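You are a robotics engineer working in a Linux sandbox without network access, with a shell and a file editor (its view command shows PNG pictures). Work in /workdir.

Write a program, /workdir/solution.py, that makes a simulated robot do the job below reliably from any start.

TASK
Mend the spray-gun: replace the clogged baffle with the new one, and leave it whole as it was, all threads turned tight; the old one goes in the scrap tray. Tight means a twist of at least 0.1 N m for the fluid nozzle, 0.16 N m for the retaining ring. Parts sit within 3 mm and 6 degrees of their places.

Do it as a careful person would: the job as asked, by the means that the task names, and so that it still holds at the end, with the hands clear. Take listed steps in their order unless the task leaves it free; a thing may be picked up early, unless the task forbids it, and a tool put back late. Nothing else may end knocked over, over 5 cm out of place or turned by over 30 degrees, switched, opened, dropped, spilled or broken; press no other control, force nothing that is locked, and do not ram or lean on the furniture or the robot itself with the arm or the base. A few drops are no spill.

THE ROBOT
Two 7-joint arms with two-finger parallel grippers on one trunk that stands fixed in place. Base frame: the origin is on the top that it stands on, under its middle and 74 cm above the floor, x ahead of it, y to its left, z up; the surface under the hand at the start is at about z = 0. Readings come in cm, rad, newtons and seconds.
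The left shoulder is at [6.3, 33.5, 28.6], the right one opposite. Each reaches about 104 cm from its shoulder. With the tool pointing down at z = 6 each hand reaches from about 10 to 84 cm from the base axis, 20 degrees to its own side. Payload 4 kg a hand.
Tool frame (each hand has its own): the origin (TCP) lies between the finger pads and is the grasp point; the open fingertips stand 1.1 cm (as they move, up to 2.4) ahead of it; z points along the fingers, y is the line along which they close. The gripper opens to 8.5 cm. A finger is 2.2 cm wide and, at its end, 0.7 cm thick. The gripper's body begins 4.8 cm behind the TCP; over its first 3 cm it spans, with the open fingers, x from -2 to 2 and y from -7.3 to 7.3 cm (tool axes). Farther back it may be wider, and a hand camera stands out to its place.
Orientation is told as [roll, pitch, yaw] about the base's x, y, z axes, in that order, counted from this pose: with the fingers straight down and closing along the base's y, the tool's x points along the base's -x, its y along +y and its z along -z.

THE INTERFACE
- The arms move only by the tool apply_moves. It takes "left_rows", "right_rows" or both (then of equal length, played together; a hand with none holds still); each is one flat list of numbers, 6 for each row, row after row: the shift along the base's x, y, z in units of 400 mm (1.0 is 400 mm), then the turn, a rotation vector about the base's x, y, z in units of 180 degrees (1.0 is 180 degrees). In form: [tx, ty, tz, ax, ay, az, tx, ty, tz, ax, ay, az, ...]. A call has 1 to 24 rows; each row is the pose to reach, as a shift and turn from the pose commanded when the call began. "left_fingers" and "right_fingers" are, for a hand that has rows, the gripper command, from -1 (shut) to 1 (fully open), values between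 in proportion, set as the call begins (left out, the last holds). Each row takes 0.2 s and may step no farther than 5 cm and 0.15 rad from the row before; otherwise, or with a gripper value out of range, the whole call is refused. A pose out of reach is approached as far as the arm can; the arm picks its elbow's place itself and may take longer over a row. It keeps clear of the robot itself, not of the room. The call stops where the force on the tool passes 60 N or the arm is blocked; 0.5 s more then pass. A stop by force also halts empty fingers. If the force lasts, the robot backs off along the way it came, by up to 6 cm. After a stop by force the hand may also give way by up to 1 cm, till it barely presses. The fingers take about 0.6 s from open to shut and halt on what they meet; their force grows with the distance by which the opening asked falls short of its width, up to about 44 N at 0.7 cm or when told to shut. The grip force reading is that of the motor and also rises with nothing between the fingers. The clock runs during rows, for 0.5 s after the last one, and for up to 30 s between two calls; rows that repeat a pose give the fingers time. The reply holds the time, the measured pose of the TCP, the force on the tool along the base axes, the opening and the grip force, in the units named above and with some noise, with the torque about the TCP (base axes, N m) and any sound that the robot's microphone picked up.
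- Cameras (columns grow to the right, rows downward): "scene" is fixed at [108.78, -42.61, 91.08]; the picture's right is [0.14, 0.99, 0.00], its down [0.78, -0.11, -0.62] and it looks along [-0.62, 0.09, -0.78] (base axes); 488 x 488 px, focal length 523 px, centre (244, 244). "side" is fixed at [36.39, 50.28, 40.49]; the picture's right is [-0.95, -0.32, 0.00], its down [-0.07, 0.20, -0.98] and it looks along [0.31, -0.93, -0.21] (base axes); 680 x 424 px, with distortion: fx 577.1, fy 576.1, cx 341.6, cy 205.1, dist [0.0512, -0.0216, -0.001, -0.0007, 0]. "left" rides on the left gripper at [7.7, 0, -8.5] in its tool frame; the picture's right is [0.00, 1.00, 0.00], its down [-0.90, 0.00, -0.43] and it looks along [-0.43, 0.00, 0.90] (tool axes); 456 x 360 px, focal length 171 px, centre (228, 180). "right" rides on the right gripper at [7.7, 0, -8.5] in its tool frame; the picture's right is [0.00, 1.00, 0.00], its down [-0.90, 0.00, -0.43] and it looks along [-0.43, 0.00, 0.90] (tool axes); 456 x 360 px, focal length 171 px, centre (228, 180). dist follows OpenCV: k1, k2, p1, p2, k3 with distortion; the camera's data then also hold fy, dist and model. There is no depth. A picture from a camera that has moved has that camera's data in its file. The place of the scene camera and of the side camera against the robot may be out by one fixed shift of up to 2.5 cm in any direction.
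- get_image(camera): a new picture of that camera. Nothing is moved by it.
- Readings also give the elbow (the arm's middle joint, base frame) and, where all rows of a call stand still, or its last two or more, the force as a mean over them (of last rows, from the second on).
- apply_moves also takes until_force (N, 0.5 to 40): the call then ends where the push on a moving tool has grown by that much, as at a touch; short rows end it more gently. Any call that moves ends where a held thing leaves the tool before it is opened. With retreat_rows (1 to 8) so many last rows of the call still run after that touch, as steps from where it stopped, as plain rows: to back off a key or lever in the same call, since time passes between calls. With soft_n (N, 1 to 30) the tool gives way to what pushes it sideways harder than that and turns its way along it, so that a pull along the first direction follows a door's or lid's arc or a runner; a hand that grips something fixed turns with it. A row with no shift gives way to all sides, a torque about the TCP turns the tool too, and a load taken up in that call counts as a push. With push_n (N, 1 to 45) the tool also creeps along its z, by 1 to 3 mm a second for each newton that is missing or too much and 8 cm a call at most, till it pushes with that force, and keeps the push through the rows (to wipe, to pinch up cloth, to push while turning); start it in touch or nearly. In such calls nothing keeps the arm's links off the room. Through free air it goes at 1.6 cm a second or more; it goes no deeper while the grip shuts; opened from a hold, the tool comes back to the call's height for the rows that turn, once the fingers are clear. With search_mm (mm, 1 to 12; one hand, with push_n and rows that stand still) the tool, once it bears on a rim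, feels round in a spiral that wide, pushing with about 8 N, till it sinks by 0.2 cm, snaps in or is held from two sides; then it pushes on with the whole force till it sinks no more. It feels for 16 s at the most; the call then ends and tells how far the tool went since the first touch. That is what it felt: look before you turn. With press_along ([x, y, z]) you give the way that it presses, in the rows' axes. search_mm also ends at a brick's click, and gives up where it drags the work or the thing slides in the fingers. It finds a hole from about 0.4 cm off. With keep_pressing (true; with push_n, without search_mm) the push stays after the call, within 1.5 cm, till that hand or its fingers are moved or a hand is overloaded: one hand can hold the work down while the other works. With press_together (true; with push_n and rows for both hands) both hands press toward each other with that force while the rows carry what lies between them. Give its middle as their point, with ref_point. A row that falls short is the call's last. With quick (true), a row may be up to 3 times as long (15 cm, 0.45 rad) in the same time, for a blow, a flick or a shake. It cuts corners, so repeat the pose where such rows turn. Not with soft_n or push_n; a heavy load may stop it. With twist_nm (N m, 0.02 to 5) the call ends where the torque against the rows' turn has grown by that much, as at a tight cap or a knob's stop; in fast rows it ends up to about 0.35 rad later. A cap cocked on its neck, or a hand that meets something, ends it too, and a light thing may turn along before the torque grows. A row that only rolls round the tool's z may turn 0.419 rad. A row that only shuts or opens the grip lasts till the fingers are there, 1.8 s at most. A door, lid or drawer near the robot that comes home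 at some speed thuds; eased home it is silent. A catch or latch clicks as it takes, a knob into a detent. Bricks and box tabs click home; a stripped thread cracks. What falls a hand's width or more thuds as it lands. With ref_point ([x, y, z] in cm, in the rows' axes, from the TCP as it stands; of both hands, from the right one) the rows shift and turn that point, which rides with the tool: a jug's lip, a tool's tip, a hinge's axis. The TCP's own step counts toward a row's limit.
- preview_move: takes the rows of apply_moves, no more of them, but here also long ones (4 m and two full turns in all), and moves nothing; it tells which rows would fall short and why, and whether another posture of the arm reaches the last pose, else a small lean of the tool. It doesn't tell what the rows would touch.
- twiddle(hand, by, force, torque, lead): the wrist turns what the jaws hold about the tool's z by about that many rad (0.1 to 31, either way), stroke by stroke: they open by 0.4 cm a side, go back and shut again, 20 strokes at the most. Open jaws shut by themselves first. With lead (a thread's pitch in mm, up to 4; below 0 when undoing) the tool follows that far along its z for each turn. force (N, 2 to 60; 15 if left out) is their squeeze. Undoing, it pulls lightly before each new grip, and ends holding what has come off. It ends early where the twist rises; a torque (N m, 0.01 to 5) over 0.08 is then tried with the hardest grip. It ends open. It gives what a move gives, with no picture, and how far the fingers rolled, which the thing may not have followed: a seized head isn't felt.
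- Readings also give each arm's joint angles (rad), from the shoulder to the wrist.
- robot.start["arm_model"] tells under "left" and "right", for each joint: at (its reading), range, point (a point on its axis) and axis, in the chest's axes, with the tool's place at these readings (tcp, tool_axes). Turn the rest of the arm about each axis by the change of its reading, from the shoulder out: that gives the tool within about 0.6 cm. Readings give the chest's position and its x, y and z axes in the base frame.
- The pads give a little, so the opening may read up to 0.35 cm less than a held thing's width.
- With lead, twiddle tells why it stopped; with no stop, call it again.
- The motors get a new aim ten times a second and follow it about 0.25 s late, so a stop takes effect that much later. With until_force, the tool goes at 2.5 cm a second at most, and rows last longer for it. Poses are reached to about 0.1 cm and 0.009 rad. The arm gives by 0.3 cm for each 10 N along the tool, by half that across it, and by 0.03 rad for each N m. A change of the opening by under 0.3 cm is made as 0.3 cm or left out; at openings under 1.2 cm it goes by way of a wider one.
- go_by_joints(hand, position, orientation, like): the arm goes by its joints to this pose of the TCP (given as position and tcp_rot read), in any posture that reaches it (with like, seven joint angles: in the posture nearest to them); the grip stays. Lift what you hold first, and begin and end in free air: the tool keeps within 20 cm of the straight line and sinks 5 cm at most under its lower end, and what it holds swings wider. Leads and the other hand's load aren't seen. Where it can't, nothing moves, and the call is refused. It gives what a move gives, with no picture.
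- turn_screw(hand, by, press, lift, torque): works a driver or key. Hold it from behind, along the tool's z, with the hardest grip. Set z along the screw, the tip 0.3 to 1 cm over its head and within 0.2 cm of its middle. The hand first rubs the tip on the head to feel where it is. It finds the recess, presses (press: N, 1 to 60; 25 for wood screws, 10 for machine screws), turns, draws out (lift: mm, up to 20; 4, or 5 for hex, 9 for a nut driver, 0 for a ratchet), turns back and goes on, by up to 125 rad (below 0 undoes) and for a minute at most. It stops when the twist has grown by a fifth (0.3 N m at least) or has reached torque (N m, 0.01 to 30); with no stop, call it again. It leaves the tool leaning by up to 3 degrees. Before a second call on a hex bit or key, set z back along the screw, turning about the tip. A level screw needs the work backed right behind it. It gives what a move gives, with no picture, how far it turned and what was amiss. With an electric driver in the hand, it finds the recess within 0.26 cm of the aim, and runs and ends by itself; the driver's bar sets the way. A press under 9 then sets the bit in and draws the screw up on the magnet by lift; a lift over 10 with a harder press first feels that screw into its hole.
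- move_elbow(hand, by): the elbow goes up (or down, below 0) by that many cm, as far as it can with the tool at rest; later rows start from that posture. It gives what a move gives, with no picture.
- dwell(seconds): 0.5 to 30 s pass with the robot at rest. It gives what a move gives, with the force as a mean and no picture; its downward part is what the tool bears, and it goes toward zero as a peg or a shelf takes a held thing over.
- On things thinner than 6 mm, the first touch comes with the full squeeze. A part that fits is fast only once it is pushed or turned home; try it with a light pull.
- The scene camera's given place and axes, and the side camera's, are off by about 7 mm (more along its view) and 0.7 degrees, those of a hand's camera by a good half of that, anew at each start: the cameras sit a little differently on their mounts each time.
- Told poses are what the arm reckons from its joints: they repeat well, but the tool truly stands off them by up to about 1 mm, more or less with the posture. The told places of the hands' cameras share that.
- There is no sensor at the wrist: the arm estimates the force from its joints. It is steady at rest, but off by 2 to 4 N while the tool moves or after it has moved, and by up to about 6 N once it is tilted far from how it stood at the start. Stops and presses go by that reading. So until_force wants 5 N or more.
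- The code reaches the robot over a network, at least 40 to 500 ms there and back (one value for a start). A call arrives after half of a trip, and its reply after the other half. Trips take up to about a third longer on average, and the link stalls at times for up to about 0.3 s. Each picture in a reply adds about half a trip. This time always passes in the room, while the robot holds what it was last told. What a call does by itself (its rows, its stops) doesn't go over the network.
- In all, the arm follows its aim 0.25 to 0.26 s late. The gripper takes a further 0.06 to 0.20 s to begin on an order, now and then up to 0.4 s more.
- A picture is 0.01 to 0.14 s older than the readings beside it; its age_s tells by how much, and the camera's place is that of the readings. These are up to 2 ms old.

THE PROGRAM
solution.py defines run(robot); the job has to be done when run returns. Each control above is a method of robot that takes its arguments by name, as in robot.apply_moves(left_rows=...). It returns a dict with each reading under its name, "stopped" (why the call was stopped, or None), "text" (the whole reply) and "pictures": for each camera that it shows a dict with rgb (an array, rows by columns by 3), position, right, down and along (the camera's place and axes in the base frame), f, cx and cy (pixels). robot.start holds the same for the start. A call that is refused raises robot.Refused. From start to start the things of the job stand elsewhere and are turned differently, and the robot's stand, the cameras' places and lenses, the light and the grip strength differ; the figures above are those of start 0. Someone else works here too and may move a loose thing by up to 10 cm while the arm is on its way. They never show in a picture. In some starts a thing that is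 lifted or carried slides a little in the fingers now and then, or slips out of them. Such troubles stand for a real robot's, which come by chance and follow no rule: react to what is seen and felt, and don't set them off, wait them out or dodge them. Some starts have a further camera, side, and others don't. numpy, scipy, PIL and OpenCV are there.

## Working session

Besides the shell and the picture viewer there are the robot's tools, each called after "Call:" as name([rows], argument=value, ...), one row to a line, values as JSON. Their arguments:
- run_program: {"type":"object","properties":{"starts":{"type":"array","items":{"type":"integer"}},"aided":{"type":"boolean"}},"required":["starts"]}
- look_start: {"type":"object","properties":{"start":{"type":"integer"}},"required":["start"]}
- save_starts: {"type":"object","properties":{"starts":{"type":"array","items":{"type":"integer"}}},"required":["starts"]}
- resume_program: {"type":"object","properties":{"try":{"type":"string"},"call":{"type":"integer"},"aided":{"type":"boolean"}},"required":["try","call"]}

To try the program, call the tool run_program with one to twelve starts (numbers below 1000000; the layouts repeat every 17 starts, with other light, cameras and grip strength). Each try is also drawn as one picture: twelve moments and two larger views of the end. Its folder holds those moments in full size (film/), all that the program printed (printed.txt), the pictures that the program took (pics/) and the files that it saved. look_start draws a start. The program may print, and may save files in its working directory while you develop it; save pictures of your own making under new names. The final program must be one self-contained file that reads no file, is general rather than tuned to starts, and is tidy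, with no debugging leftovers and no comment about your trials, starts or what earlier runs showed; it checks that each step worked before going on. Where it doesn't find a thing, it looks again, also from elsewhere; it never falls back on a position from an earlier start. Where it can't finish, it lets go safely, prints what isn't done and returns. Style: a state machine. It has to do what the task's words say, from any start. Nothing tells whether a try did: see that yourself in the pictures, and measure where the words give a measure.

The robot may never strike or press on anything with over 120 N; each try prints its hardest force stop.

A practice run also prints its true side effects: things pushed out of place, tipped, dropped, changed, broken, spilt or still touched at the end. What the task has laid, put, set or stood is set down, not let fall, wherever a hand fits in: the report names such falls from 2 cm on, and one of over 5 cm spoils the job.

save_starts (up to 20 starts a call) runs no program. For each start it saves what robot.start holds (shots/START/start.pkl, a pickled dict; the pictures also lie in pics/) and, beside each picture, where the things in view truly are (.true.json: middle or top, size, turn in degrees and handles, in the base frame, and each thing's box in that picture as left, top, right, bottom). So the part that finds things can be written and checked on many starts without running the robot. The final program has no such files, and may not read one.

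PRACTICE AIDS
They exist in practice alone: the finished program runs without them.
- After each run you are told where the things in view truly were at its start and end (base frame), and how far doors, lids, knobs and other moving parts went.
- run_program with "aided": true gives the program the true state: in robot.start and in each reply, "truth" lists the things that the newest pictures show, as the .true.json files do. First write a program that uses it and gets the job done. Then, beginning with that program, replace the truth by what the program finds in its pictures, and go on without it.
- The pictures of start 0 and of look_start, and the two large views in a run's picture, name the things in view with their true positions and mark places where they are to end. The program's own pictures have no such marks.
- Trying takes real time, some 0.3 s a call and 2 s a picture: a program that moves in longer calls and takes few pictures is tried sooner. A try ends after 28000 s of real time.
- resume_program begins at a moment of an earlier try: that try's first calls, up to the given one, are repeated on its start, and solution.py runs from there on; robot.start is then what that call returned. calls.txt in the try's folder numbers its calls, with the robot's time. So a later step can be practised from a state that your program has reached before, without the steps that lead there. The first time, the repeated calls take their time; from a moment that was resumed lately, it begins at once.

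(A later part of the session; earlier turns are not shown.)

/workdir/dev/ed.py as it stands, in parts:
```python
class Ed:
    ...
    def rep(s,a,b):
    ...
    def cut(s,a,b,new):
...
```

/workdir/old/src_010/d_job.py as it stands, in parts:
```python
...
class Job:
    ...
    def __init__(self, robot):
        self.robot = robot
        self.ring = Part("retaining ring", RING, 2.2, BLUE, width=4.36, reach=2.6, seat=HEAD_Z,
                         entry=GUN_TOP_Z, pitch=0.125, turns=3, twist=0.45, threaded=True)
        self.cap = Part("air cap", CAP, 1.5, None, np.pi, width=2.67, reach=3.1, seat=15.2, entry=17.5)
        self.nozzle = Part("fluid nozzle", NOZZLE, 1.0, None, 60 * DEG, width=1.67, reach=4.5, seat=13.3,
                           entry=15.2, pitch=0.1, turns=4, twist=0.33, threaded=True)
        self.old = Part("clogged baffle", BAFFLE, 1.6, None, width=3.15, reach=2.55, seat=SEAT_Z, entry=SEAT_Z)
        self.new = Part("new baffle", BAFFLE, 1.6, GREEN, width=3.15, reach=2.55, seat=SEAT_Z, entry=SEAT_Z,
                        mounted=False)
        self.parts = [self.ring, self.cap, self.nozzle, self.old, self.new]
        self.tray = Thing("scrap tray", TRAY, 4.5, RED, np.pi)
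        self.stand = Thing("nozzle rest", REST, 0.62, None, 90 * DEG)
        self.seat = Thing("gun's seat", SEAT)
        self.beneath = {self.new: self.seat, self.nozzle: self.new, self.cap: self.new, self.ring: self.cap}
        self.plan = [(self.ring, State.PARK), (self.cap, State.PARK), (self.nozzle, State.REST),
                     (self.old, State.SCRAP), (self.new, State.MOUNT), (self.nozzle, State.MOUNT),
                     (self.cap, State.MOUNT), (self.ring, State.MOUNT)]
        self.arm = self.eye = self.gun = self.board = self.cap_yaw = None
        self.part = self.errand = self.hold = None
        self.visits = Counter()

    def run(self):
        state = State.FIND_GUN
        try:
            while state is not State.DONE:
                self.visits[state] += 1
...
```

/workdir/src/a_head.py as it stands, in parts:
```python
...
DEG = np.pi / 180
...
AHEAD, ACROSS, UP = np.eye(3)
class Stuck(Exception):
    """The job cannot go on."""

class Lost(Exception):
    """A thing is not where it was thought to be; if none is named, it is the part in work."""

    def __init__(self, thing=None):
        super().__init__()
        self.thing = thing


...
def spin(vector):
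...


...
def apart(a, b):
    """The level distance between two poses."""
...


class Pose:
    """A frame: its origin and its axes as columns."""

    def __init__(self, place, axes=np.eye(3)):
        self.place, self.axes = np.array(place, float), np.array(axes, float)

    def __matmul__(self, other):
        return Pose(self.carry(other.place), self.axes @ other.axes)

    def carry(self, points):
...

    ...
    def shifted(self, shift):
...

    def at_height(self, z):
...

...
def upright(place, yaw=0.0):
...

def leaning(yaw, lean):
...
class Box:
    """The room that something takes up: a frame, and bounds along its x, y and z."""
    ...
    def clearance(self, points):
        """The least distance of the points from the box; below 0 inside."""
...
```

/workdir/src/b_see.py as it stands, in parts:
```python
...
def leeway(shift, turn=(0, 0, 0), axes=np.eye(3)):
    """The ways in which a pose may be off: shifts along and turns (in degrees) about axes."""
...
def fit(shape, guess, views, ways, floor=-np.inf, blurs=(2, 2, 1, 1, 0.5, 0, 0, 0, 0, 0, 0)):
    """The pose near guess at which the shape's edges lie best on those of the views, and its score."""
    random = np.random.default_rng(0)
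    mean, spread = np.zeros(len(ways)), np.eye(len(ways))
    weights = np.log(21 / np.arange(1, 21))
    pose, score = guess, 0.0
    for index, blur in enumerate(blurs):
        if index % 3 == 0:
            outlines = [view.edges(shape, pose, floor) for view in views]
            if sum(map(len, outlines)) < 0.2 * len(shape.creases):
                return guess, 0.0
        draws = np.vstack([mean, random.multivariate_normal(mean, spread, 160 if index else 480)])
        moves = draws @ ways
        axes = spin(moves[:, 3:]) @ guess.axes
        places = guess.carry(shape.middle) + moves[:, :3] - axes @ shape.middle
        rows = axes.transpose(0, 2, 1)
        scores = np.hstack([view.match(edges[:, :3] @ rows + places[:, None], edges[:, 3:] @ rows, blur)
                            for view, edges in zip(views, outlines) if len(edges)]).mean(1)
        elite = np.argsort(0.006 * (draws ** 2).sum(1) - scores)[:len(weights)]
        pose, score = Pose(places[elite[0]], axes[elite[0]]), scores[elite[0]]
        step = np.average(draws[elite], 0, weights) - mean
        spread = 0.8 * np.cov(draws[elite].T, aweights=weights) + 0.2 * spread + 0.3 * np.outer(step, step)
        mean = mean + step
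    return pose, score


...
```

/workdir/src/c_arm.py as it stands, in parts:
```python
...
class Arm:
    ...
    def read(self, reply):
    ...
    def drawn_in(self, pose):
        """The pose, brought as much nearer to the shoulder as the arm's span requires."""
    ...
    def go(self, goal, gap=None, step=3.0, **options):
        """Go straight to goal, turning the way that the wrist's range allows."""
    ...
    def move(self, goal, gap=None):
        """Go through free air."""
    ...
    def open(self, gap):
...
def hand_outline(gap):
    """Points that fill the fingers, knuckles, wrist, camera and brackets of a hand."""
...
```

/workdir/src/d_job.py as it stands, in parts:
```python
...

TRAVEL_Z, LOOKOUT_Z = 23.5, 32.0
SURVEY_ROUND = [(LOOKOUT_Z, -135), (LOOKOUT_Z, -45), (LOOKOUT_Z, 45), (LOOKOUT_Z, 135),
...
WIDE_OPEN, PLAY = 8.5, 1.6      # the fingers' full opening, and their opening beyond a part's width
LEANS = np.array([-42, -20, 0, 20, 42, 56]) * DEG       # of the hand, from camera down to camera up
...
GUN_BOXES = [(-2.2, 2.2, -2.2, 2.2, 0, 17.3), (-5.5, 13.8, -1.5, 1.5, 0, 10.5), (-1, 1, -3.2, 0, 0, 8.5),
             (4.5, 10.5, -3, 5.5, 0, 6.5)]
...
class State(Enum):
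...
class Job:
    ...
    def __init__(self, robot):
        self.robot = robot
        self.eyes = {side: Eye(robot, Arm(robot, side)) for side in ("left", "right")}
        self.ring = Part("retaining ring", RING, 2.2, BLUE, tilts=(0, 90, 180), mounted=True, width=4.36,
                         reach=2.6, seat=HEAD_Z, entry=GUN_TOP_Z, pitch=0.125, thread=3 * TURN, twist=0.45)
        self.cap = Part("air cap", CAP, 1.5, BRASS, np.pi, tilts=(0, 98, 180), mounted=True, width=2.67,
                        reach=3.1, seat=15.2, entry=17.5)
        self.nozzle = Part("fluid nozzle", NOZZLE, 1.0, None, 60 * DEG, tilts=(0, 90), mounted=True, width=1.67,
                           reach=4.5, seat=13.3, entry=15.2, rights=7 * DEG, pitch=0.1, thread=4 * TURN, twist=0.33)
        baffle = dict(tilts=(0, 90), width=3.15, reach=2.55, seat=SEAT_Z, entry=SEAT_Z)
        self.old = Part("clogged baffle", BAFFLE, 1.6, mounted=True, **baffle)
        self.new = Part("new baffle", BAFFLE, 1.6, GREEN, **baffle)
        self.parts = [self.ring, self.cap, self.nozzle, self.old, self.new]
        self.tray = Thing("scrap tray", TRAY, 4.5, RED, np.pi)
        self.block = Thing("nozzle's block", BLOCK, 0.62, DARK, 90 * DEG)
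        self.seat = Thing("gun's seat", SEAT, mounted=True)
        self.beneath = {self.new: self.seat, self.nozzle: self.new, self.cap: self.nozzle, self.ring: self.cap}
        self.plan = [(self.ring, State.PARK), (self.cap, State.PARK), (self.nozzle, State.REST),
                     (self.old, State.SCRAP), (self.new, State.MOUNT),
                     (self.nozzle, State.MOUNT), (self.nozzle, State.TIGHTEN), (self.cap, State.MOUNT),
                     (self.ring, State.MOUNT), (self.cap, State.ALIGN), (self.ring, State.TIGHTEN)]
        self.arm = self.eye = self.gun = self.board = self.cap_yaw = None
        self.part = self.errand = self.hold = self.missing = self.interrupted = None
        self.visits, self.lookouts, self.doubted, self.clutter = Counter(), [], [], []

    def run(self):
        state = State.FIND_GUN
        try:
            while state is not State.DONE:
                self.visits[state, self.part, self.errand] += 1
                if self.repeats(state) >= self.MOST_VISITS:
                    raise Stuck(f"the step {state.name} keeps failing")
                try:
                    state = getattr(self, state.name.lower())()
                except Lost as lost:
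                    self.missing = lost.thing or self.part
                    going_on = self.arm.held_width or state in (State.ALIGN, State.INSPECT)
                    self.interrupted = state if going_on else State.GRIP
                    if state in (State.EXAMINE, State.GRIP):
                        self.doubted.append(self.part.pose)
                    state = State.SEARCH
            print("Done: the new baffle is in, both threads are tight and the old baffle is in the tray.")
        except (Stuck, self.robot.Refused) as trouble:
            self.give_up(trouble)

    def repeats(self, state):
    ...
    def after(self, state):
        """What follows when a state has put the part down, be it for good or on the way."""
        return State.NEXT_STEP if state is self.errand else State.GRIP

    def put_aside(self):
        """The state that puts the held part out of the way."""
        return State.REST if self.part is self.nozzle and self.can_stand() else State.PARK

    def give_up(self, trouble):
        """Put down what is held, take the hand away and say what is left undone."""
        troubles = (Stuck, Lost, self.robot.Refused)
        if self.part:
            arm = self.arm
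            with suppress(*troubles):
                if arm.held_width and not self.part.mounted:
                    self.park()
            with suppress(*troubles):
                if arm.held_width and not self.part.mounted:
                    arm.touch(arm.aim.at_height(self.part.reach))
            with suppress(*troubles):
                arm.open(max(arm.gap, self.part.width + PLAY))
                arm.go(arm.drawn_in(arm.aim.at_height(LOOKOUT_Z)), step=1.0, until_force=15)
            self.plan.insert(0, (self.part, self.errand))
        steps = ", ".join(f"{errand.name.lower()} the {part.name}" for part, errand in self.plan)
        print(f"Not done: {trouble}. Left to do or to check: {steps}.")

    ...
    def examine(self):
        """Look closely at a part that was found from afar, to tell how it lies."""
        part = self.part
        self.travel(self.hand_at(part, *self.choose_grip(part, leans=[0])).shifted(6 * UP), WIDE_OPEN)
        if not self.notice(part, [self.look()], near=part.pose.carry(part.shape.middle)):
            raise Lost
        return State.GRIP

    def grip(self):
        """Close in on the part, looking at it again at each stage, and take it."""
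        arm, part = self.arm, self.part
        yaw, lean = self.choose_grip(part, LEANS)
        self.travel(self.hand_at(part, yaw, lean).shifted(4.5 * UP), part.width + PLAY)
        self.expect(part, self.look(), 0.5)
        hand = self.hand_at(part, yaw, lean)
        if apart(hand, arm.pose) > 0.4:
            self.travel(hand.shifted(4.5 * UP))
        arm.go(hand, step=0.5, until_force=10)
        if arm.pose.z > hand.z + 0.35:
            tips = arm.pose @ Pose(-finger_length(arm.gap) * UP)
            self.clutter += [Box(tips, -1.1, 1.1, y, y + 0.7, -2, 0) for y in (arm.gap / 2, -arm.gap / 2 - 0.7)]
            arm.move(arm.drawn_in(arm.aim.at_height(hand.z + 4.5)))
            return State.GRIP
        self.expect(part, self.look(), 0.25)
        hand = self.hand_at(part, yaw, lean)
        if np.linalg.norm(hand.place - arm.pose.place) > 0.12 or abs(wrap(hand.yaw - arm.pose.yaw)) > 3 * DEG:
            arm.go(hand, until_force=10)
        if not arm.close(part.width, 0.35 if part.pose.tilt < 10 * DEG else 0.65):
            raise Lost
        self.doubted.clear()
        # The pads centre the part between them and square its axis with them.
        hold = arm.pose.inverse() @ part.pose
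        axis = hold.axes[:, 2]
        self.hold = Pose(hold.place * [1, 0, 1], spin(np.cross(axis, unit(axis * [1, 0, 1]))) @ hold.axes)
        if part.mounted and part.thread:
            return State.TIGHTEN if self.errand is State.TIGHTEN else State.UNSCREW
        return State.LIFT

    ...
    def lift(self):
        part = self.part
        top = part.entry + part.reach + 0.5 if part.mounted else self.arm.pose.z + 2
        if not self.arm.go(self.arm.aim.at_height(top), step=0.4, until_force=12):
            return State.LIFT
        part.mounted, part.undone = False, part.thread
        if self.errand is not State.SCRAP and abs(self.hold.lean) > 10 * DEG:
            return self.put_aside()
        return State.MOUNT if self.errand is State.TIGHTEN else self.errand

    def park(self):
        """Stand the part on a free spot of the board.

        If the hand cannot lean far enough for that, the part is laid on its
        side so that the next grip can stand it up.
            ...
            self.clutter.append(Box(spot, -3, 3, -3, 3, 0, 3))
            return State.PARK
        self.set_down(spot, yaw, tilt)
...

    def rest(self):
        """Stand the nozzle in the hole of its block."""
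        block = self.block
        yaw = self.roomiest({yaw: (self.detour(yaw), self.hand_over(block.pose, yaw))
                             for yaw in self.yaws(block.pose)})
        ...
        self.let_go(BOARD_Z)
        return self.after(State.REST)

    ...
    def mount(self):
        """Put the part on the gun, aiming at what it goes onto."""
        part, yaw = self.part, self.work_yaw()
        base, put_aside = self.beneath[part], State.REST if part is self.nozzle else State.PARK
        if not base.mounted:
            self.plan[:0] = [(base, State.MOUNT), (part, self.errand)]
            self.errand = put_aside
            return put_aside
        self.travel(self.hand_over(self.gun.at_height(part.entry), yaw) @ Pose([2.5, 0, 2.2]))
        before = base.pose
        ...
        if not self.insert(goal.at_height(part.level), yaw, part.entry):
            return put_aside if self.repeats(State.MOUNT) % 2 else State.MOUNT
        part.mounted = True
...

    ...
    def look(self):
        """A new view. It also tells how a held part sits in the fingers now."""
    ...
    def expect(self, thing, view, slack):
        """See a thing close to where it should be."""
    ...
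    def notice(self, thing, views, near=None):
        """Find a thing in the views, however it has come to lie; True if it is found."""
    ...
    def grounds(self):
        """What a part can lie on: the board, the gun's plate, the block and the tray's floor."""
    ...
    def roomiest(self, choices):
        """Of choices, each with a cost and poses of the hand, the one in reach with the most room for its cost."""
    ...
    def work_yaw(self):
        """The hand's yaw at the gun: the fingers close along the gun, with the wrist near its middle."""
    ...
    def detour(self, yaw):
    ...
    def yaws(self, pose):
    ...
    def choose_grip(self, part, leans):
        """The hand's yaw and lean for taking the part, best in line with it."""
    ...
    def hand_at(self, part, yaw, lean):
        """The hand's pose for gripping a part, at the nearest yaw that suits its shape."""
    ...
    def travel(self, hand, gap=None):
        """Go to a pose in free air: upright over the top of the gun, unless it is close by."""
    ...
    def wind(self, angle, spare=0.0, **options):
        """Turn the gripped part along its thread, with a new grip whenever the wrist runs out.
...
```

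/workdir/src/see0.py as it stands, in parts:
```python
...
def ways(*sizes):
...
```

```bash
cd /workdir && sed -n 420,700p src/d_job.py
```

```text
            view = view.without([pose.carry(part.shape.points)])
        return view

    def match(self, thing, guess, views, slack):
        """The best pose of a thing within about slack of a guess, and its score."""
        roll, floor = min(thing.period / DEG / 3, 20), -np.inf
        if guess.tilt > 10 * DEG:
            ways = np.vstack([leeway((slack, slack, 0.05), (0, 0, 15)), leeway((0, 0, 0), (0, 0, roll), guess.axes)])
        else:
            ways = leeway((slack, slack, 0), (0, 0, roll))
            if thing is self.nozzle:
                floor = guess.z + 1.5
            elif thing is self.cap and self.ring.mounted:
                floor = self.ring.level + 2.6
        pose, score = fit(thing.shape, guess, views, ways, floor)
        tinted = thing.tint is None or max(view.contrast(pose.carry(thing.spot), thing.tint) for view in views) > 0.15
        return pose, score * tinted

    def expect(self, thing, view, slack):
        """See a thing close to where it should be."""
        pose, score = self.match(thing, thing.pose, [view], slack)
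        if score < 0.4:
            raise Lost(thing)
        thing.pose = pose

    def notice(self, thing, views, near=None):
        """Find a thing in the views, however it has come to lie; True if it is found."""
        found, places = [], [near]
        if thing in self.parts and self.part:
            homes = [self.gun.at_height(thing.level)] * (near is None) + [self.block.pose] * (thing is self.nozzle)
            found = [self.match(thing, home @ leaning(turn, 0), views, 0.3)
                     for home in homes for turn in (0, thing.period / 2)]
        if near is None:
            others = [box.corners for box in self.gun_boxes() + self.part_boxes(thing)]
            views = [view.without(others) for view in views]
            # What was on the gun at first shows anywhere else as a change.
            cue = thing.tint if thing in (self.block, self.tray, self.new) else CHANGED
            places = spots(views, cue, thing.radius, Box(self.board, -50, 50, -24, 30, 1, 1))
        for x, y, _ in places:
            place = np.array([x, y, self.ground(x, y) if thing in self.parts else BOARD_Z])
            found += [self.match(thing, thing.shape.resting(axes, place), views, max(0.25 * thing.radius, 0.5))
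                      for axes in thing.attitudes()]
        pose, score = best((pose, score * 0.7 ** sum(apart(pose, doubt) < 2 for doubt in self.doubted))
                           for pose, score in found if score > 0.5)
        if pose:
            thing.pose, thing.mounted = pose, pose.z > HEAD_Z - 1
        return pose is not None

    def seek(self, thing):
        """Look for a thing from the survey's lookouts, and then from further along the board."""
        arm = self.arm
        for aside in (0, -15, 15):
            views = []
            for hand, earlier in self.lookouts[::1 if arm.wrist < 0 else -1]:
                self.travel(hand.shifted(aside * self.board.axes[:, 0]), None if arm.held_width else WIDE_OPEN)
                views.append(self.look())
                views[-1].compare(earlier)
            gun_seen = self.follow_gun(views)
            if thing in self.parts and self.tray.pose:  # a falling part may have knocked the tray
                self.notice(self.tray, views)
            if gun_seen if thing is self.seat else self.notice(thing, views):
                return
        raise Stuck(f"the {thing.name} is not to be seen")

    def follow_gun(self, views):
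        """See whether the gun has been moved, and with it all that is on it; True if it is in sight."""
        guesses = [self.gun.shifted([x, y, 0]) for x, y in product(range(-8, 9, 4), repeat=2)]
        pose, score = best_fit(PLATE, guesses, views, leeway((1.5, 1.5, 0), (0, 0, 8)))
        if score > 0.8 and (apart(pose, self.gun) > 0.7 or abs(wrap(pose.yaw - self.gun.yaw)) > 3 * DEG):
            for thing in self.parts + [self.seat]:
                if thing.mounted:
                    thing.pose = pose @ self.gun.inverse() @ thing.pose
            self.gun = pose
        return score > 0.8

    def horn_error(self):
        """Look at the head: by how much the cap is turned from how it stood."""
        self.travel(upright(self.gun.place, self.work_yaw()).at_height(21), self.ring.width + PLAY)
        view = self.look()
        for part in (self.ring, self.cap):
            self.expect(part, view, 0.2)
        return wrap(self.cap.pose.yaw - self.gun.yaw - self.cap_yaw, np.pi)

    # The room on the board

    def gun_boxes(self):
        return [Box(self.gun, *bounds) for bounds in GUN_BOXES]

    def plate_box(self):
        return Box(self.gun, -5.5, 12.5, -6, 6, 0, PLATE_Z - BOARD_Z)

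    def part_boxes(self, without):
        return [Box(part.pose, *[-part.radius, part.radius] * 2, 0, 2 * part.shape.middle[2])
                for part in self.parts if part.pose and not part.mounted and part is not without]

    def grounds(self):
        """What a part can lie on: the board, the gun's plate, the block and the tray's floor."""
        return [Box(self.board, -36, 36, -16, 16, -10, 0), self.plate_box(),
                Box(self.block.pose, -2.5, 2.5, -2.5, 2.5, 0, BLOCK_Z - BOARD_Z),
                Box(self.tray.pose, -5.5, 5.5, -4.3, 4.3, 0, TRAY_FLOOR_Z - BOARD_Z)]

    def ground(self, x, y):
        return max((box.corners[:, 2].max() for box in self.grounds() if box.spans(x, y)), default=0.0)

    def obstacles(self):
        """What else the hand must keep off while it handles the part."""
        leaflet = Box(self.board, -60, 60, 18, 60, -5, 26)
        walls = [Box(self.tray.pose, x - dx, x + dx, y - dy, y + dy, 0, 2.5) for side in (-1, 1)
                 for x, y, dx, dy in ((5.3 * side, 0, 0.2, 4.3), (0, 4.1 * side, 5.5, 0.2))]
        return self.gun_boxes() + self.part_boxes(self.part) + walls + [leaflet] + self.clutter

    def free_spots(self):
        """A few places on the board with room all round, the nearest to the gun first."""
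        obstacles = self.obstacles() + self.grounds()[1:]

        def merit(local):
            place = self.board.carry(local)
            room = min(*(box.clearance(place) for box in obstacles), 36 - abs(local[0]), 16 - abs(local[1]), 7.0)
            return room - 0.05 * np.linalg.norm(place - self.gun.carry(5 * AHEAD))

        chosen = []
        for local in sorted(product(range(-30, 31), range(-12, 13), [0]), key=merit, reverse=True):
            spot = self.board @ Pose(local)
            if all(apart(spot, other) > 6 for other in chosen) and self.arm.reaches(spot.at_height(TRAVEL_Z)):
                chosen.append(spot)
        return chosen[:4]

    def roomiest(self, choices):
        """Of choices, each with a cost and poses of the hand, the one in reach with the most room for its cost."""
        outline, obstacles = hand_outline(self.part.width + PLAY), self.obstacles() + self.grounds()

        def merit(choice):
            cost, *hands = choices[choice]
            points = np.vstack([hand.carry(outline) for hand in hands])
            rooms = np.array([box.clearance(points) for box in obstacles])
            return (np.minimum(rooms, 2) + 10 * np.minimum(rooms, 0.2)).sum() - cost

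        reached = [choice for choice, (_, *hands) in choices.items() if all(map(self.arm.reaches, hands))]
        if not reached:
            raise Stuck(f"the place of the {self.part.name} is out of reach")
        return max(reached, key=merit)

    # Poses of the hand

    def work_yaw(self):
        """The hand's yaw at the gun: the fingers close along the gun, with the wrist near its middle."""
        middle = self.arm.middle_yaw(self.gun)
        return middle + wrap(self.gun.yaw + 90 * DEG - middle, np.pi)

    def detour(self, yaw):
        return 0.3 * abs(wrap(yaw - self.work_yaw()))

    def yaws(self, pose):
        yaws = self.work_yaw() + np.arange(24) * 15 * DEG
        return yaws[np.abs(wrap(yaws - self.arm.middle_yaw(pose))) <= Arm.SWING]

    def choose_grip(self, part, leans):
        """The hand's yaw and lean for taking the part, best in line with it."""
        if part.mounted:
            if part.thread and self.errand is not State.TIGHTEN:
                return self.arm.middle_yaw(part.pose) - 120 * DEG, 0
            return self.work_yaw(), 0
        choices = {}
        for yaw, lean in product(self.yaws(part.pose), leans):
            hand = self.hand_at(part, yaw, lean)
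            if abs(wrap(hand.yaw - yaw)) <= 7.5 * DEG:
                hold = hand.inverse() @ part.pose
                cost = (self.detour(yaw) + abs(lean) + 4 * (abs(hold.lean) > 10 * DEG)
                        + 4 * shortfall(hold) + 4 * (shortfall(hold) > part.rights))
                choices[yaw, lean] = cost, hand
        return self.roomiest(choices)

    def hand_at(self, part, yaw, lean):
        """The hand's pose for gripping a part, at the nearest yaw that suits its shape."""
        pose, axis = part.pose, part.pose.axes[:, 2]
        if abs(axis[2]) < 0.9:
            yaw += wrap(np.arctan2(axis[1], axis[0]) - yaw, np.pi)
        elif part.period:
            yaw += wrap(pose.yaw + 90 * DEG - yaw, min(part.period, 90 * DEG))
        hand, length = leaning(yaw, lean), finger_length(part.width)
        if lean == 0 and pose.tilt < 10 * DEG:
            return hand.shifted(pose.carry(part.reach * UP))
        hand = hand.shifted(pose.carry(1.1 * part.shape.middle)) @ Pose((length - 0.45) * UP)
        tips = hand.carry(rectangle(-length, -1.1, 1.1, 0))[:, 2].min()
        return hand.shifted(max(pose.carry(part.shape.points)[:, 2].min() + 0.3 - tips, 0) * UP)

    def can_stand(self):
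        return shortfall(self.hold) <= self.part.rights

    def hand_over(self, goal, yaw, tilt=0.0):
        """The hand's pose that rests the held part on goal."""
        hand = leaning(yaw, lean_for(self.hold, tilt))
        held = hand @ self.hold
        return hand.shifted(self.part.shape.resting(held.axes, goal.place).place - held.place)

    # Handling

    def travel(self, hand, gap=None):
        """Go to a pose in free air: upright over the top of the gun, unless it is close by."""
        arm, here = self.arm, self.arm.aim
        if apart(here, hand) > 3.5 or abs(here.z - hand.z) > 8 or np.abs(here.axes - hand.axes).max() > 0.35:
            if here.z < TRAVEL_Z - 1.6:
                if here.tilt > 10 * DEG:
                    arm.move(arm.drawn_in(here.shifted(4 * UP)))
                arm.move(arm.drawn_in(upright(here.place, here.yaw).at_height(TRAVEL_Z)))
            if hand.z < TRAVEL_Z - 1.6:
                arm.move(arm.drawn_in(upright(hand.place, hand.yaw).at_height(TRAVEL_Z)), gap)
        arm.move(arm.drawn_in(hand), gap)

    def wind(self, angle, spare=0.0, **options):
        """Turn the gripped part along its thread, with a new grip whenever the wrist runs out.

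        spare is how much of the wrist's range must be left at the end.
        """
        arm, part, sense, left = self.arm, self.part, np.sign(angle), abs(angle)
        while left > 1e-3:
            room = Arm.SWING - sense * arm.wrist
            if room < min(left + spare, 100 * DEG):
                sixth = 60 * DEG
                back = sixth * min(np.ceil((left + spare - room) / sixth), (2 * Arm.SWING - room + 10 * DEG) // sixth)
                arm.open(part.width + PLAY)
                if not (arm.roll(-sense * back) and arm.close(part.width)):
                    raise Lost
                continue
            stroke, before = sense * min(left, room), arm.wrist
            ended = arm.roll(stroke, stroke / TURN * part.pitch, **options)
            turned = stroke if ended else arm.wrist - before
            part.undone += turned
            part.pose = (part.pose @ leaning(turned, 0)).at_height(part.level)
            left = left - abs(stroke) if ended else 0

    def comes_off(self):
        """Pull lightly on the gripped part; if it holds, go back."""
        start, z = self.arm.aim, self.arm.pose.z
        self.arm.go(start.at_height(z + 1.0), step=0.1, until_force=9)
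        if self.arm.pose.z > z + 0.6:
            return True
        self.arm.go(start.at_height(z))
        return False

    def insert(self, goal, yaw, entry):
        """Lower the part to goal past the height entry, feeling for the way where it meets a rim."""
        arm, hand = self.arm, self.hand_over(goal, yaw)
        clear = hand.shifted((entry - goal.z + 0.6) * UP)
        height = clear.z
        for peck in PECKS:
            aim = hand @ Pose(peck)
            arm.move(aim.at_height(height))
            arm.touch(aim.shifted(-0.7 * UP))
            if arm.pose.z < hand.z + 0.35:
                return True
            height = arm.pose.z + 0.5
        arm.move(clear)
        return False

    def set_down(self, spot, yaw, tilt):
        hand = self.hand_over(spot, yaw, tilt)
        self.arm.move(hand.shifted(1.2 * UP))
        for _ in range(3):
            self.arm.touch(hand.shifted(-0.8 * UP))
            if self.arm.pose.z < hand.z + 0.4:
                break
        self.let_go(spot.z)

    def let_go(self, z):
        """Open the fingers and see that the part stands there, with its foot at height z."""
        arm, part = self.arm, self.part
        pose = arm.pose @ self.hold
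        part.pose = upright(pose.place, pose.yaw).at_height(z)
        arm.open(part.width + PLAY)
        if max(pose.tilt, arm.pose.tilt) > 10 * DEG:    # it may have come to rest any way up
            raise Lost
        self.expect(part, self.look(), 0.25)


def run(robot):
    Job(robot).run()
```

```bash
cd /workdir && cat dev/ed.py dev/mk.sh dev/wrap.py dev/drop.py dev/c1.py dev/n1.py dev/s.sh dev/l.py; ls runs | tail -30
```

```text
class Ed:
    def __init__(s,n): s.p=f'/workdir/{n}'; s.s=open(s.p).read()
    def __enter__(s): return s
    def __exit__(s,t,*a):
        if t is None: open(s.p,'w').write(s.s)
    def rep(s,a,b):
        assert s.s.count(a)==1,(s.s.count(a),a)
        s.s=s.s.replace(a,b)
    def cut(s,a,b,new):
        assert s.s.count(a)==1,(s.s.count(a),a)
        i=s.s.index(a); j=s.s.index(b,i+1); s.s=s.s[:i]+new+s.s[j:]
#!/bin/sh
cd /workdir; cat src/a_head.py src/b_see.py src/c_arm.py src/d_job.py "$@" > solution.py; python -c "import solution" && wc -l solution.py; rm -rf __pycache__


# ---- development logging (not part of the final program)
import pickle, time, traceback
class Spy:
    def __init__(self, robot):
        self.r=robot; self.start=robot.start; self.Refused=robot.Refused
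        self.log=open('log.txt','w'); self.n=0; self.truth={}; self.shots=[]; self.job=None; self.state=''
        self.note(robot.start)
    def p(self,*a): print(*a,file=self.log)
    def note(self,reply):
        j=self.job
        for t in reply.get('truth') or []:
            o=self.truth.get(t['name']); self.truth[t['name']]=t
            if 'centre' not in t: continue
            if j and j.arm and j.arm.held_width and j.part and t['name']==j.part.name:
                if 'right_position' in reply:
                    h=Pose(reply['right_position'],Rotation.from_euler('xyz',reply['right_tcp_rot']).as_matrix())
                    self.p('      H',t['name'],h.inverse().carry(t['centre']).round(2),'tilt',t['tilt'],'yaw',round(wrap(t['yaw']-h.yaw/DEG,360)),t['yaw'],'at',t['centre'][:2],t['foot_top_z'])
            elif o and (np.abs(np.array(o['centre'])-t['centre']).max()>0.15 or abs(wrap(o['yaw']-t['yaw'],360))>1.5 or abs(o['tilt']-t['tilt'])>1):
                self.p('      MOVED',t['name'],o['centre'],o['yaw'],'->',t['centre'],t['yaw'],'tilt',t['tilt'])
    def apply_moves(self,**k):
        r=self.r.apply_moves(**k); self.n+=1
        side='right' if 'right_rows' in k else 'left'; rows=k[side+'_rows']
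        extra=[l[:90] for l in r['text'].split('\n') if not l.startswith(('left_','right_','chest','time_s','truth','right joints','left joints'))]
        who='/'.join(f.name for f in traceback.extract_stack()[-6:-2] if f.name not in('run','go','w'))
        self.p(f"{self.n} [{who}] t={r['time_s']} d={(np.array(rows[-6:-3])*40).round(2)} {rows[-1]*180:.0f} p={r[side+'_position']} e={(np.array(r[side+'_tcp_rot'])/DEG).round(1)} F={r[side+'_contact_force']} Mz={r[side+'_moment'][2]} gap={r[side+'_finger_gap']} q7={r[side+'_joint angles'][6]}",*extra)
        self.note(r); return r
    def move_elbow(self,**k):
        r=self.r.move_elbow(**k); self.n+=1; self.p(self.n,'elbow',r['right_joint angles'],r['right_position']); return r
    def get_image(self,camera):
        r=self.r.get_image(camera=camera); self.n+=1; self.p(self.n,'pic',len(self.shots),camera); self.note(r)
        j=self.job
        self.shots.append(dict(tag=self.state,cam=camera,pic=r['pictures'][camera],truth=dict(self.truth),fits=[],gap=j.arm.gap if j.arm else 0))
        return r
def run(robot):
    global fit
    np.set_printoptions(suppress=True,precision=2,linewidth=200)
    spy=Spy(robot); job=spy.job=Job(spy); t0=time.time(); trail=[]
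    names={id(v):k for k,v in globals().items() if isinstance(v,Shape)}
    fit0=fit; last=[None]; plates=[]
    def fit(shape,guess,views,*a,**k):
        pose,score=fit0(shape,guess,views,*a,**k); last[0]=(pose,score)
        if shape is PLATE: plates.append(score)
        for v in views:
            if hasattr(v,'shot') and len(views)<3: v.shot['fits'].append((names.get(id(shape)),pose.place,pose.axes,score))
        return pose,score
    reg=Eye.register
    def register(self,view):
        reg(self,view)
        if not hasattr(view,'shot'): view.shot=spy.shots[-1]
        view.shot.update(camera=(view.camera.place,view.camera.axes),hand=(view.hand.place,view.hand.axes))
    Eye.register=register
    cal=Eye.calibrate
    def calibrate(self,*a):
        r=cal(self,*a); e=self.told_mount.inverse()@self.mount
        spy.p('   CAL',r,e.place,Rotation.from_matrix(e.axes).as_rotvec()/DEG,self.told_mount.place,self.told_shift); return r
    Eye.calibrate=calibrate
    def hook(name,after):
        f=getattr(job,name)
        def w(*a,**k):
            try: r=f(*a,**k)
            except Lost: after(False,*a); raise
            after(True if r is None else r,*a); return r
        setattr(job,name,w)
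    def vs(thing):
        t=spy.truth.get(thing.name)
        return f"true {t['centre']} yaw {t['yaw']} tilt {t['tilt']}" if t else ''
    def s_after(r,thing,view,*a):
        pose,score=last[0]
        spy.p('   SIGHT',thing.name,r,f'score {score:.2f}',pose.carry(thing.shape.middle),f'yaw {pose.yaw/DEG:.1f} tilt {pose.tilt/DEG:.0f}','tint',np.array([view.contrast(pose.carry(thing.shape.points),t) for t in (BLUE,GREEN,RED,BRASS,DARK)]),vs(thing))
    hook('expect',s_after)
    cands=[]
    hook('match',lambda r,*a: cands.append(r))
    n0=job.notice
    def notice(thing,views,near=None):
        cands.clear(); t=time.time()
        world={k:(v.pose.place,v.pose.axes,v.mounted) for k,v in vars(job).items() if isinstance(v,Thing) and v.pose and k not in('part','missing')}
        spy.shots[-1].setdefault('notice',[]).append(dict(thing=thing.name,n=len(views),near=near,world=world,gun=(job.gun.place,job.gun.axes),board=(job.board.place,job.board.axes)))
        r=n0(thing,views,near); top=[]
        for p,sc in sorted(cands,key=lambda c:-c[1]):
            if all(np.linalg.norm(p.place-q.place)>1 for q,_ in top): top.append((p,sc))
        spy.p('   NOTICE',thing.name,r,thing.pose and (thing.pose.carry(thing.shape.middle),thing.pose.axes[:,2]),vs(thing),f'{time.time()-t:.0f}s')
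        spy.p('      CANDS',*[f'{sc:.2f}@{p.carry(thing.shape.middle).round(1)}/{p.tilt/DEG:.0f}' for p,sc in top[:4]])
        return r
    job.notice=notice
    hook('look',lambda r: r and job.arm.held_width and spy.p('   HOLD mid',job.hold.carry(job.part.shape.middle),f'lean {job.hold.lean/DEG:.0f} yaw {job.hold.yaw/DEG:.1f} score {last[0][1]:.2f}'))
    hook('follow_gun',lambda r,v: spy.p('   GUN',r,job.gun.place,round(job.gun.yaw/DEG,1),round(max(plates[-25:]),2)))
    for s in State:
        if s is State.DONE: continue
        def w(f=getattr(job,s.name.lower()),s=s):
            spy.state=f"{s.name} {job.part.name if job.part else ''}"; spy.p('==',spy.state)
            trail.append('|' if s is State.NEXT_STEP else s.name[:3].lower()+('' if s.name in('GRIP','LIFT') else str(spy.n))); return f()
        setattr(job,s.name.lower(),w)
    try:
        if 'prepare' in globals(): prepare(job,spy)
        job.run()
    except Exception: spy.p(traceback.format_exc()); print(traceback.format_exc()[-160:])
    finally:
        print(' '.join(t for t in trail if t not in('gri','lif')),f'real {time.time()-t0:.0f}')
        if spy.truth:
            for c in ('right','scene'): spy.get_image(c)
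            print({k[:9]:(t['centre'],t['yaw'],t['tilt']) for k,t in spy.truth.items() if k in('fluid nozzle','clogged baffle','new baffle')})
        pickle.dump(spy.shots,open('shots.pkl','wb')); spy.log.close()


# ---- development only: lets parts fall so that the recovery can be practised
def prepare(job,spy):
    rng=np.random.default_rng(int(np.asarray(spy.start['pictures']['scene']['rgb'],np.int64).sum()))
    todo=[(getattr(job,k),ph) for k,ph in (CASES[i] for i in rng.choice(len(CASES),COUNT,replace=False))]
    lift=job.lift
    def w():
        part,arm=job.part,job.arm; phase='gun' if part.mounted else 'board'
        r=lift()
        if (part,phase) in todo:
            todo.remove((part,phase)); spy.p('   DROP',part.name,phase); print('DROP',part.name[:9],phase,spy.n,end='; ')
            if phase=='gun':
                a=rng.uniform(0,TURN); arm.move(arm.aim.shifted([1.7*np.cos(a),1.7*np.sin(a),0.5]))
            else:
                arm.move(arm.aim.shifted(1.5*UP)@Pose([0.8*(part is job.nozzle),0,0]))
                yaw=arm.aim.yaw
                lean=job.roomiest({l:(-abs(l)/30,leaning(yaw,l*DEG).shifted(arm.aim.place+UP*(1.5 if l<0 else 0))) for l in (-42,65,55,40,0)})
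                arm.move(leaning(yaw,lean*DEG).shifted(arm.aim.place+UP*(1.5 if lean<0 else 0)))
            arm.play(np.zeros((2,6)),8.0); arm.move(arm.aim.shifted(4*UP)); arm.play(np.zeros((1,6)),0.0)
        return r
    job.lift=w
CASES=[(k,'board') for k in('ring','cap','cap','nozzle','new','ring')]+[(k,'gun') for k in('cap','nozzle','old')]; COUNT=3
exec(open('dev/v.py').read().split("if __name__")[0]); exec(open('src/d_job.py').read())
class FakeRobot:
    start=pickle.load(open('shots/9/start.pkl','rb'))
def setup(n):
    j=Job(FakeRobot); j.gun=Pose(*n['gun']); j.board=Pose(*n['board'])
    for k,(p,a,m) in n['world'].items(): t=getattr(j,k); t.pose=Pose(p,a); t.mounted=m
    return j,[t for t in j.parts+[j.block,j.tray] if t.name==n['thing']][0]
def cases(run):
    S=load(run); first=[i for i,s in enumerate(S) if 'notice' in s][0]; ref=[view(s) for s in S[first-8:first-4]]
    for i,s in enumerate(S):
        for n in s.get('notice',[]):
            def make(i=i,n=n):
                j,t=setup(n); V=[view(s) for s in S[i-n['n']+1:i+1]]; j.lookouts=[(v.hand,v) for v in ref]
                if i>first:
                    j.part=t if t in j.parts else j.nozzle
                    if n['near'] is None:
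                        for v in V: v.compare(min(ref,key=lambda r:abs(wrap(r.hand.yaw-v.hand.yaw))))
                return j,t,V
            yield i,n,s['truth'].get(n['thing']),make
if __name__=='__main__':
    S=load('016_start0'); i=[i for i,s in enumerate(S) if 'notice' in s][0]; n=S[i]['notice'][0]
    j,t=setup(n); V=[view(s) for s in S[i-n['n']+1:i+1]]
    print(j.notice(t,V),t.pose.place)
    ims=[]
    for v in V:
        v.rgb=(v.rgb*(0.5+0.5*v.open[...,None])).astype(np.uint8)
        ims.append(overlay(v,[(BLOCK,t.pose)],60,3,str(len(v.edges(BLOCK,t.pose)))))
    montage(ims)
#!/bin/sh
# short log
python dev/l.py $1 $2 $3 | grep -vE "travel/move\].*[0-9]$|elbow|^ H |^ GUN True" | sed 's/ t=[0-9.]*//; s/ d=\[[^]]*\] -*[0-9]*//; s/ Mz=[-0-9.]*//; s/array//g; s/ tint \[[^]]*\]//' | cut -c1-150
import sys,re
run,a,b=sys.argv[1],int(sys.argv[2]),int(sys.argv[3]); n=0
for l in open(f'runs/{run}/log.txt'):
    m=re.match(r'(\d+) ',l)
    if m: n=int(m.group(1))
    if a<=n<=b:
        l=re.sub(r' q7=\S+','',l.rstrip()).replace(', ',' ').replace('(right hand): the force on the tool changed by as much as was asked','TOUCH').replace('stopped in row','stop')
        l=re.sub(r'  +',' ',l)
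        print(l[:230])
016_start12
016_start2
016_start3
016_start4
016_start5
016_start6
016_start7
016_start8
017_start13
017_start14
017_start15
017_start16
017_start17
017_start18
017_start19
017_start20
017_start21
017_start22
017_start23
017_start27
018_start13
018_start14
018_start15
018_start16
018_start17
018_start18
018_start19
018_start20
018_start21
018_start23
```

```bash
cd /workdir && cp -r src src_018 && cat > /tmp/e1.py <<'EOF'
exec(open('/workdir/dev/ed.py').read())
with Ed('src/a_head.py') as e:
    e.rep('''class Lost(Exception):''','''class Blocked(Exception):
    """The hand has met something on its way down."""


class Lost(Exception):''')
with Ed('src/b_see.py') as e:
    e.rep('''        moves = draws @ ways
        axes = spin(moves[:, 3:]) @ guess.axes
        places = guess.carry(shape.middle) + moves[:, :3] - axes @ shape.middle
''','''        axes = guess.axes
        for amounts, way in zip(draws.T, ways):
            axes = spin(np.outer(amounts, way[3:])) @ axes
        places = guess.carry(shape.middle) + draws @ ways[:, :3] - axes @ shape.middle
''')
with Ed('src/d_job.py') as e:
    e.rep('''np.vstack([leeway((slack, slack, 0.05), (0, 0, 15)), leeway((0, 0, 0), (0, 0, roll), guess.axes)])''',
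          '''np.vstack([leeway((0, 0, 0), (0, 0, roll), guess.axes), leeway((slack, slack, 0.05), (0, 0, 15))])''')
    e.rep('''        self.visits, self.lookouts, self.doubted, self.clutter = Counter(), [], [], []
''','''        self.visits = Counter()
        self.lookouts = []      # poses of the hand, each with what was seen from there at first
        self.doubted = []       # where the part seemed to be and was not
        self.blocked = []       # poses in which the hand met something
        self.clutter = []       # spots on the board that turned out not to be free
''')
    e.rep('''                except Lost as lost:
''','''                except Blocked:
                    continue
                except Lost as lost:
''')
    e.cut('''    def put_aside(self):''','''    def give_up(''','')
    e.rep("troubles = (Stuck, Lost, self.robot.Refused)","troubles = (Stuck, Blocked, Lost, self.robot.Refused)")
    e.cut('''        part = self.part
        self.travel(self.hand_at(part, *self.choose_grip''','''            raise Lost
''','''        part = self.part
        middle = part.pose.carry(part.shape.middle)
        hands = [leaning(yaw, lean).shifted(middle) @ Pose(7.5 * UP)
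                 for yaw, lean in product(self.yaws(part.pose), LEANS)]
        self.travel(self.roomiest({hand: (self.detour(hand.yaw) + 3 * hand.tilt, hand) for hand in hands}),
                    part.width + PLAY)
        if not self.notice(part, [self.look()], near=middle):
''')
    e.rep("self.choose_grip(part, LEANS)","self.choose_grip(part)")
    e.rep("def choose_grip(self, part, leans):","def choose_grip(self, part):")
    e.rep("product(self.yaws(part.pose), leans):","product(self.yaws(part.pose), LEANS):")
    e.cut('''        arm.go(hand, step=0.5, until_force=10)
''','''        self.expect(part, self.look(), 0.25)
''','''        self.descend(hand)
''')
    e.rep("return self.put_aside()","return State.PARK")
    e.rep('''        """Stand the nozzle in the hole of its block."""
        block = self.block
''','''        """Stand the nozzle in the hole of its block, or failing that on the board."""
        block = self.block
        if self.repeats(State.REST) > 2:
            self.errand = State.PARK
            return State.PARK
''')
    e.rep("return self.after(State.REST)","return State.NEXT_STEP")
    e.rep('''        part, yaw = self.part, self.work_yaw()
        base, put_aside = self.beneath[part], State.REST if part is self.nozzle else State.PARK
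''','''        part, base, yaw = self.part, self.beneath[self.part], self.work_yaw()
''')
    e.rep('''            self.errand = put_aside
            return put_aside
''','''            self.errand = State.PARK
            return State.PARK
''')
    e.rep("return put_aside if self.repeats","return State.PARK if self.repeats")
    e.rep('''        leaflet = Box(self.board, -60, 60, 18, 60, -5, 26)
''','''        leaflet = Box(self.board @ Pose(18 * ACROSS, spin(-22 * DEG * AHEAD)), -60, 60, 0, 40, -5, 28)
''')
    e.cut('''        """A few places on the board with room all round''','''        chosen = []''','''        """A few places on the board with room all round and in easy reach, the best first."""
        obstacles = self.obstacles() + self.grounds()[1:]

        def merit(local):
            place = self.board.carry(local)
            room = min(*(box.clearance(place) for box in obstacles), 36 - abs(local[0]), 16 - abs(local[1]), 10.0)
            return room - 0.1 * abs(np.linalg.norm((place - self.arm.shoulder)[:2]) - 48)

''')
    e.cut('''        outline, obstacles = hand_outline(''','''    # Poses of the hand''','''        outline, obstacles = hand_outline(self.part.width + PLAY), self.obstacles() + self.grounds()
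        merits = {}
        for choice, (cost, *hands) in choices.items():
            points = np.vstack([hand.carry(outline) for hand in hands])
            rooms = np.array([box.clearance(points) for box in obstacles])
            cost += sum(2 + 5 * alike(hands[0], pose) for pose in self.blocked if apart(hands[0], pose) < 3)
            if all(map(self.arm.reaches, hands)) and rooms[:len(GUN_BOXES)].min() > 0:
                merits[choice] = (np.minimum(rooms, 2) + 10 * np.minimum(rooms, 0.2)).sum() - cost
        if not merits:
            raise Stuck(f"the place of the {self.part.name} is out of reach")
        return max(merits, key=merits.get)

''')
    e.cut('''        if apart(here, hand) > 3.5 or abs''','''    def wind(''','''        if apart(here, hand) > 3.5 or abs(here.z - hand.z) > 8 or not alike(here, hand):
            if here.z < CLEAR_Z:
                if here.tilt > 10 * DEG:
                    arm.move(arm.drawn_in(here.shifted(4 * UP)))
                arm.move(arm.drawn_in(upright(here.place, here.yaw).at_height(TRAVEL_Z)))
            if hand.z < CLEAR_Z:
                arm.move(arm.drawn_in(upright(hand.place, hand.yaw).at_height(TRAVEL_Z)), gap)
        (self.descend if hand.z < CLEAR_Z else arm.move)(arm.drawn_in(hand), gap)

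    def descend(self, hand, gap=None):
        """Go down to a pose, ready to stop. Where something is in the way, note it and go back."""
        arm, start = self.arm, self.arm.aim
        if not arm.go(hand, gap, step=0.8, until_force=11) and np.linalg.norm(arm.pose.place - hand.place) > 0.35:
            self.blocked.append(hand)
            arm.move(start)
            raise Blocked

''')
    e.rep("        self.arm.move(hand.shifted(1.2 * UP))\n","        self.descend(hand.shifted(1.2 * UP))\n")
    e.rep("TRAVEL_Z, LOOKOUT_Z = 23.5, 32.0","CLEAR_Z, TRAVEL_Z, LOOKOUT_Z = 21.9, 23.5, 32.0      # of the TCP")
with Ed('src/a_head.py') as e:
    e.rep('''class Pose:
''','''def alike(a, b):
    """Whether two poses are turned much the same."""
    return np.abs(a.axes - b.axes).max() < 0.35


class Pose:
''')
EOF
python /tmp/e1.py && dev/mk.sh && cat dev/v.py | head -60; cat dev/smoke.py | head -80
```

```text
1305 solution.py
import pickle,sys,time,glob
exec(''.join(open(f'src/{f}.py').read() for f in('a_head','b_see','c_arm')))
np.set_printoptions(suppress=True,precision=2,linewidth=200)
def load(run): return pickle.load(open(f'runs/{run}/shots.pkl','rb'))
def view(s):
    v=View(s['pic'],Pose(*s['hand']) if 'hand' in s else None,s['gap'])
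    if 'camera' in s: v.camera=Pose(*s['camera'])
    v.rgb=s['pic']['rgb']; return v
def overlay(v,items,half=45,k=4,text='',c=None):
    if c is None: c=v.project(items[0][1].carry(items[0][0].middle)) if items and half<150 else v.centre
    o=c-half
    im=cv2.warpAffine(v.rgb[:,:,::-1].copy(),np.array([[k,0,-o[0]*k],[0,k,-o[1]*k]]),(int(2*half*k),int(2*half*k)),flags=cv2.INTER_CUBIC)
    for shape,pose in items:
        for q in (v.project(pose.carry(v.edges(shape,pose)[:,:3]))-o)*k:
            cv2.circle(im,(int(q[0]*16),int(q[1]*16)),8,(255,0,255),-1,cv2.LINE_AA,4)
    cv2.putText(im,text,(3,14),0,.45,(0,0,0),3);cv2.putText(im,text,(3,14),0,.45,(0,255,255),1)
    return im
def montage(ims,width=1500,name='view/a.png'):
    h=max(i.shape[0] for i in ims);w=max(i.shape[1] for i in ims)
    ims=[np.pad(i,((0,h-i.shape[0]),(0,w-i.shape[1]),(0,0))) for i in ims]
    n=min(len(ims),max(1,width//w))
    while len(ims)%n: ims.append(ims[0]*0)
    cv2.imwrite(name,np.vstack([np.hstack(ims[j:j+n]) for j in range(0,len(ims),n)]))
if __name__=='__main__':
    half,k=float(sys.argv[1]),float(sys.argv[2]); ims=[]
    for a in sys.argv[3:]:
        run,idx=a.split(':'); S=load(run)
        for i in idx.split(','):
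            s=S[int(i)]; best={}
            for f in s['fits']:
                if f[0] and (f[0] not in best or f[3]>best[f[0]][3]): best[f[0]]=f
            ims.append(overlay(view(s),[(globals()[f[0]],Pose(f[1],f[2])) for f in best.values()],half,k,f"{run[4:]}:{i} {s['tag']} "+' '.join(f'{f[3]:.2f}' for f in best.values())))
    montage(ims)
# runs solution.py against a kinematic stand-in, to catch slips of the pen
import pickle,sys,os,numpy as np
sys.dont_write_bytecode=True; sys.path.insert(0,'/workdir'); import solution as S
from scipy.spatial.transform import Rotation
start=pickle.load(open('shots/9/start.pkl','rb')); shots=pickle.load(open('runs/010_start9/shots.pkl','rb')); shots=shots[:2]+shots
os.makedirs('/tmp/smoke',exist_ok=True); os.chdir('/tmp/smoke')
J=[]; i0=S.Job.__init__
def init(self,r): i0(self,r); J.append(self)
S.Job.__init__=init
f0=S.fit
S.fit=lambda shape,guess,views,ways,*a:(guess,1.5+f0(shape,guess,views,ways,*a,blurs=(1,))[1]*0) if J[0].part else f0(shape,guess,views,ways,*a)
c0=S.View.contrast; S.View.contrast=lambda s,*a: c0(s,*a)+(9 if J[0].part else 0)
S.View.bare=lambda *a:True
fg=S.Job.follow_gun
def follow(self,v):
    g=self.gun; P=[(t,t.pose) for t in self.parts+[self.seat]]; fg(self,v); self.gun=g
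    for t,p in P: t.pose=p
    return True
S.Job.follow_gun=follow
n0=S.Job.notice; fall=[]
def notice(self,t,v,near=None):
    p=t.pose; r=n0(self,t,v,near)
    if self.part and (near is not None or t is self.tray): t.pose=p; t.mounted=False
    elif self.part:
        t.pose=fall.pop() if fall else R.left; t.mounted=False
        a=t.pose.axes[:,2]; k=min(t.tilts,key=lambda x:abs(x-t.pose.tilt/S.DEG))*S.DEG-t.pose.tilt
        t.pose=t.shape.resting(S.spin(S.unit(np.cross(S.UP,a))*k)@t.pose.axes,np.r_[t.pose.carry(t.shape.middle)[:2],1.2])
    return r
S.Job.notice=notice
class R:
    class Refused(Exception): pass
    def __init__(s):
        s.start=start; s.st={k:v for k,v in start.items() if k.startswith(('left','right'))}; s.k=0; s.t=0; s.dropped=set()
    def reply(s,stop=None): s.t+=1; return dict(s.st,stopped=stop,text='',time_s=s.t)
    def move_elbow(s,**k): return s.reply()
    def get_image(s,camera):
        if not J[0].arm: return dict(pictures=start['pictures'])
        s.k+=1; p=dict(shots[min(s.k-1,8)]['pic'])
        if s.k>9:
            c=(J[0].arm.pose@J[0].eye.told_mount).shifted(J[0].eye.told_shift); p.update(position=c.place,right=c.axes[:,0],down=c.axes[:,1],along=c.axes[:,2])
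        else: J[0].arm.pose=S.Pose(*shots[s.k-1]['hand'])
        return dict(pictures={camera:p})
    def apply_moves(s,**k):
        d='right' if 'right_rows' in k else 'left'; j=J[0]
        rows=np.reshape(k[d+'_rows'],(-1,6))*([40]*3+[np.pi]*3); assert len(rows)<=24
        prev=np.vstack([np.zeros(6),rows[:-1]])
        assert np.linalg.norm((rows-prev)[:,:3],axis=1).max()<5
        a=(Rotation.from_rotvec(rows[:,3:])*Rotation.from_rotvec(prev[:,3:]).inv()).as_rotvec()
        assert np.linalg.norm(a,axis=1).max()<(.419 if abs(a[:,:2]).max()<1e-9 else .15)
        stop=None; sh=rows[-1,:3].copy()
        if k.get('until_force')==6: sh[2]=min(sh[2]+.7,0); stop='touch'
        if k.get('until_force')==9 and j.part.undone<j.part.thread: sh*=.2; stop='touch'
        p=np.array(s.st[d+'_position']); az=lambda p:np.arctan2(p[1]-(33 if d=='left' else -33),p[0]-6)
        q=list(s.st[d+'_joint angles']); q[6]+=(a[:,2].sum()-az(p+sh)+az(p))*(1 if d=='right' else -1); assert abs(q[6])<3.6,q
        s.st.update({d+'_position':(p+sh).round(2).tolist(),d+'_joint angles':q,d+'_tcp_rot':(Rotation.from_rotvec(rows[-1,3:])*Rotation.from_euler('xyz',s.st[d+'_tcp_rot'])).as_euler('xyz')})
        if d+'_fingers' in k:
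            was=s.st[d+'_finger_gap']
            s.st[d+'_finger_gap']=(k[d+'_fingers']+1)*4.25 or j.part.width
            if j.hold and was==j.part.width: R.left=j.arm.pose@j.hold
        s.st[d+'_moment']=[0,0,.8 if j.part and j.part.undone<-.3 else 0]
        if 'drop' in sys.argv and j.part and j.arm.held_width and sh[2]>8 and j.part not in s.dropped:
            s.dropped.add(j.part); s.st[d+'_finger_gap']=0; stop='left'
            A=list(j.part.attitudes()); fall.append(j.part.shape.resting(A[-1 if j.part is j.ring else 3],np.array([60,-22,1.2])))
        return s.reply(stop)
S.run(R())
```

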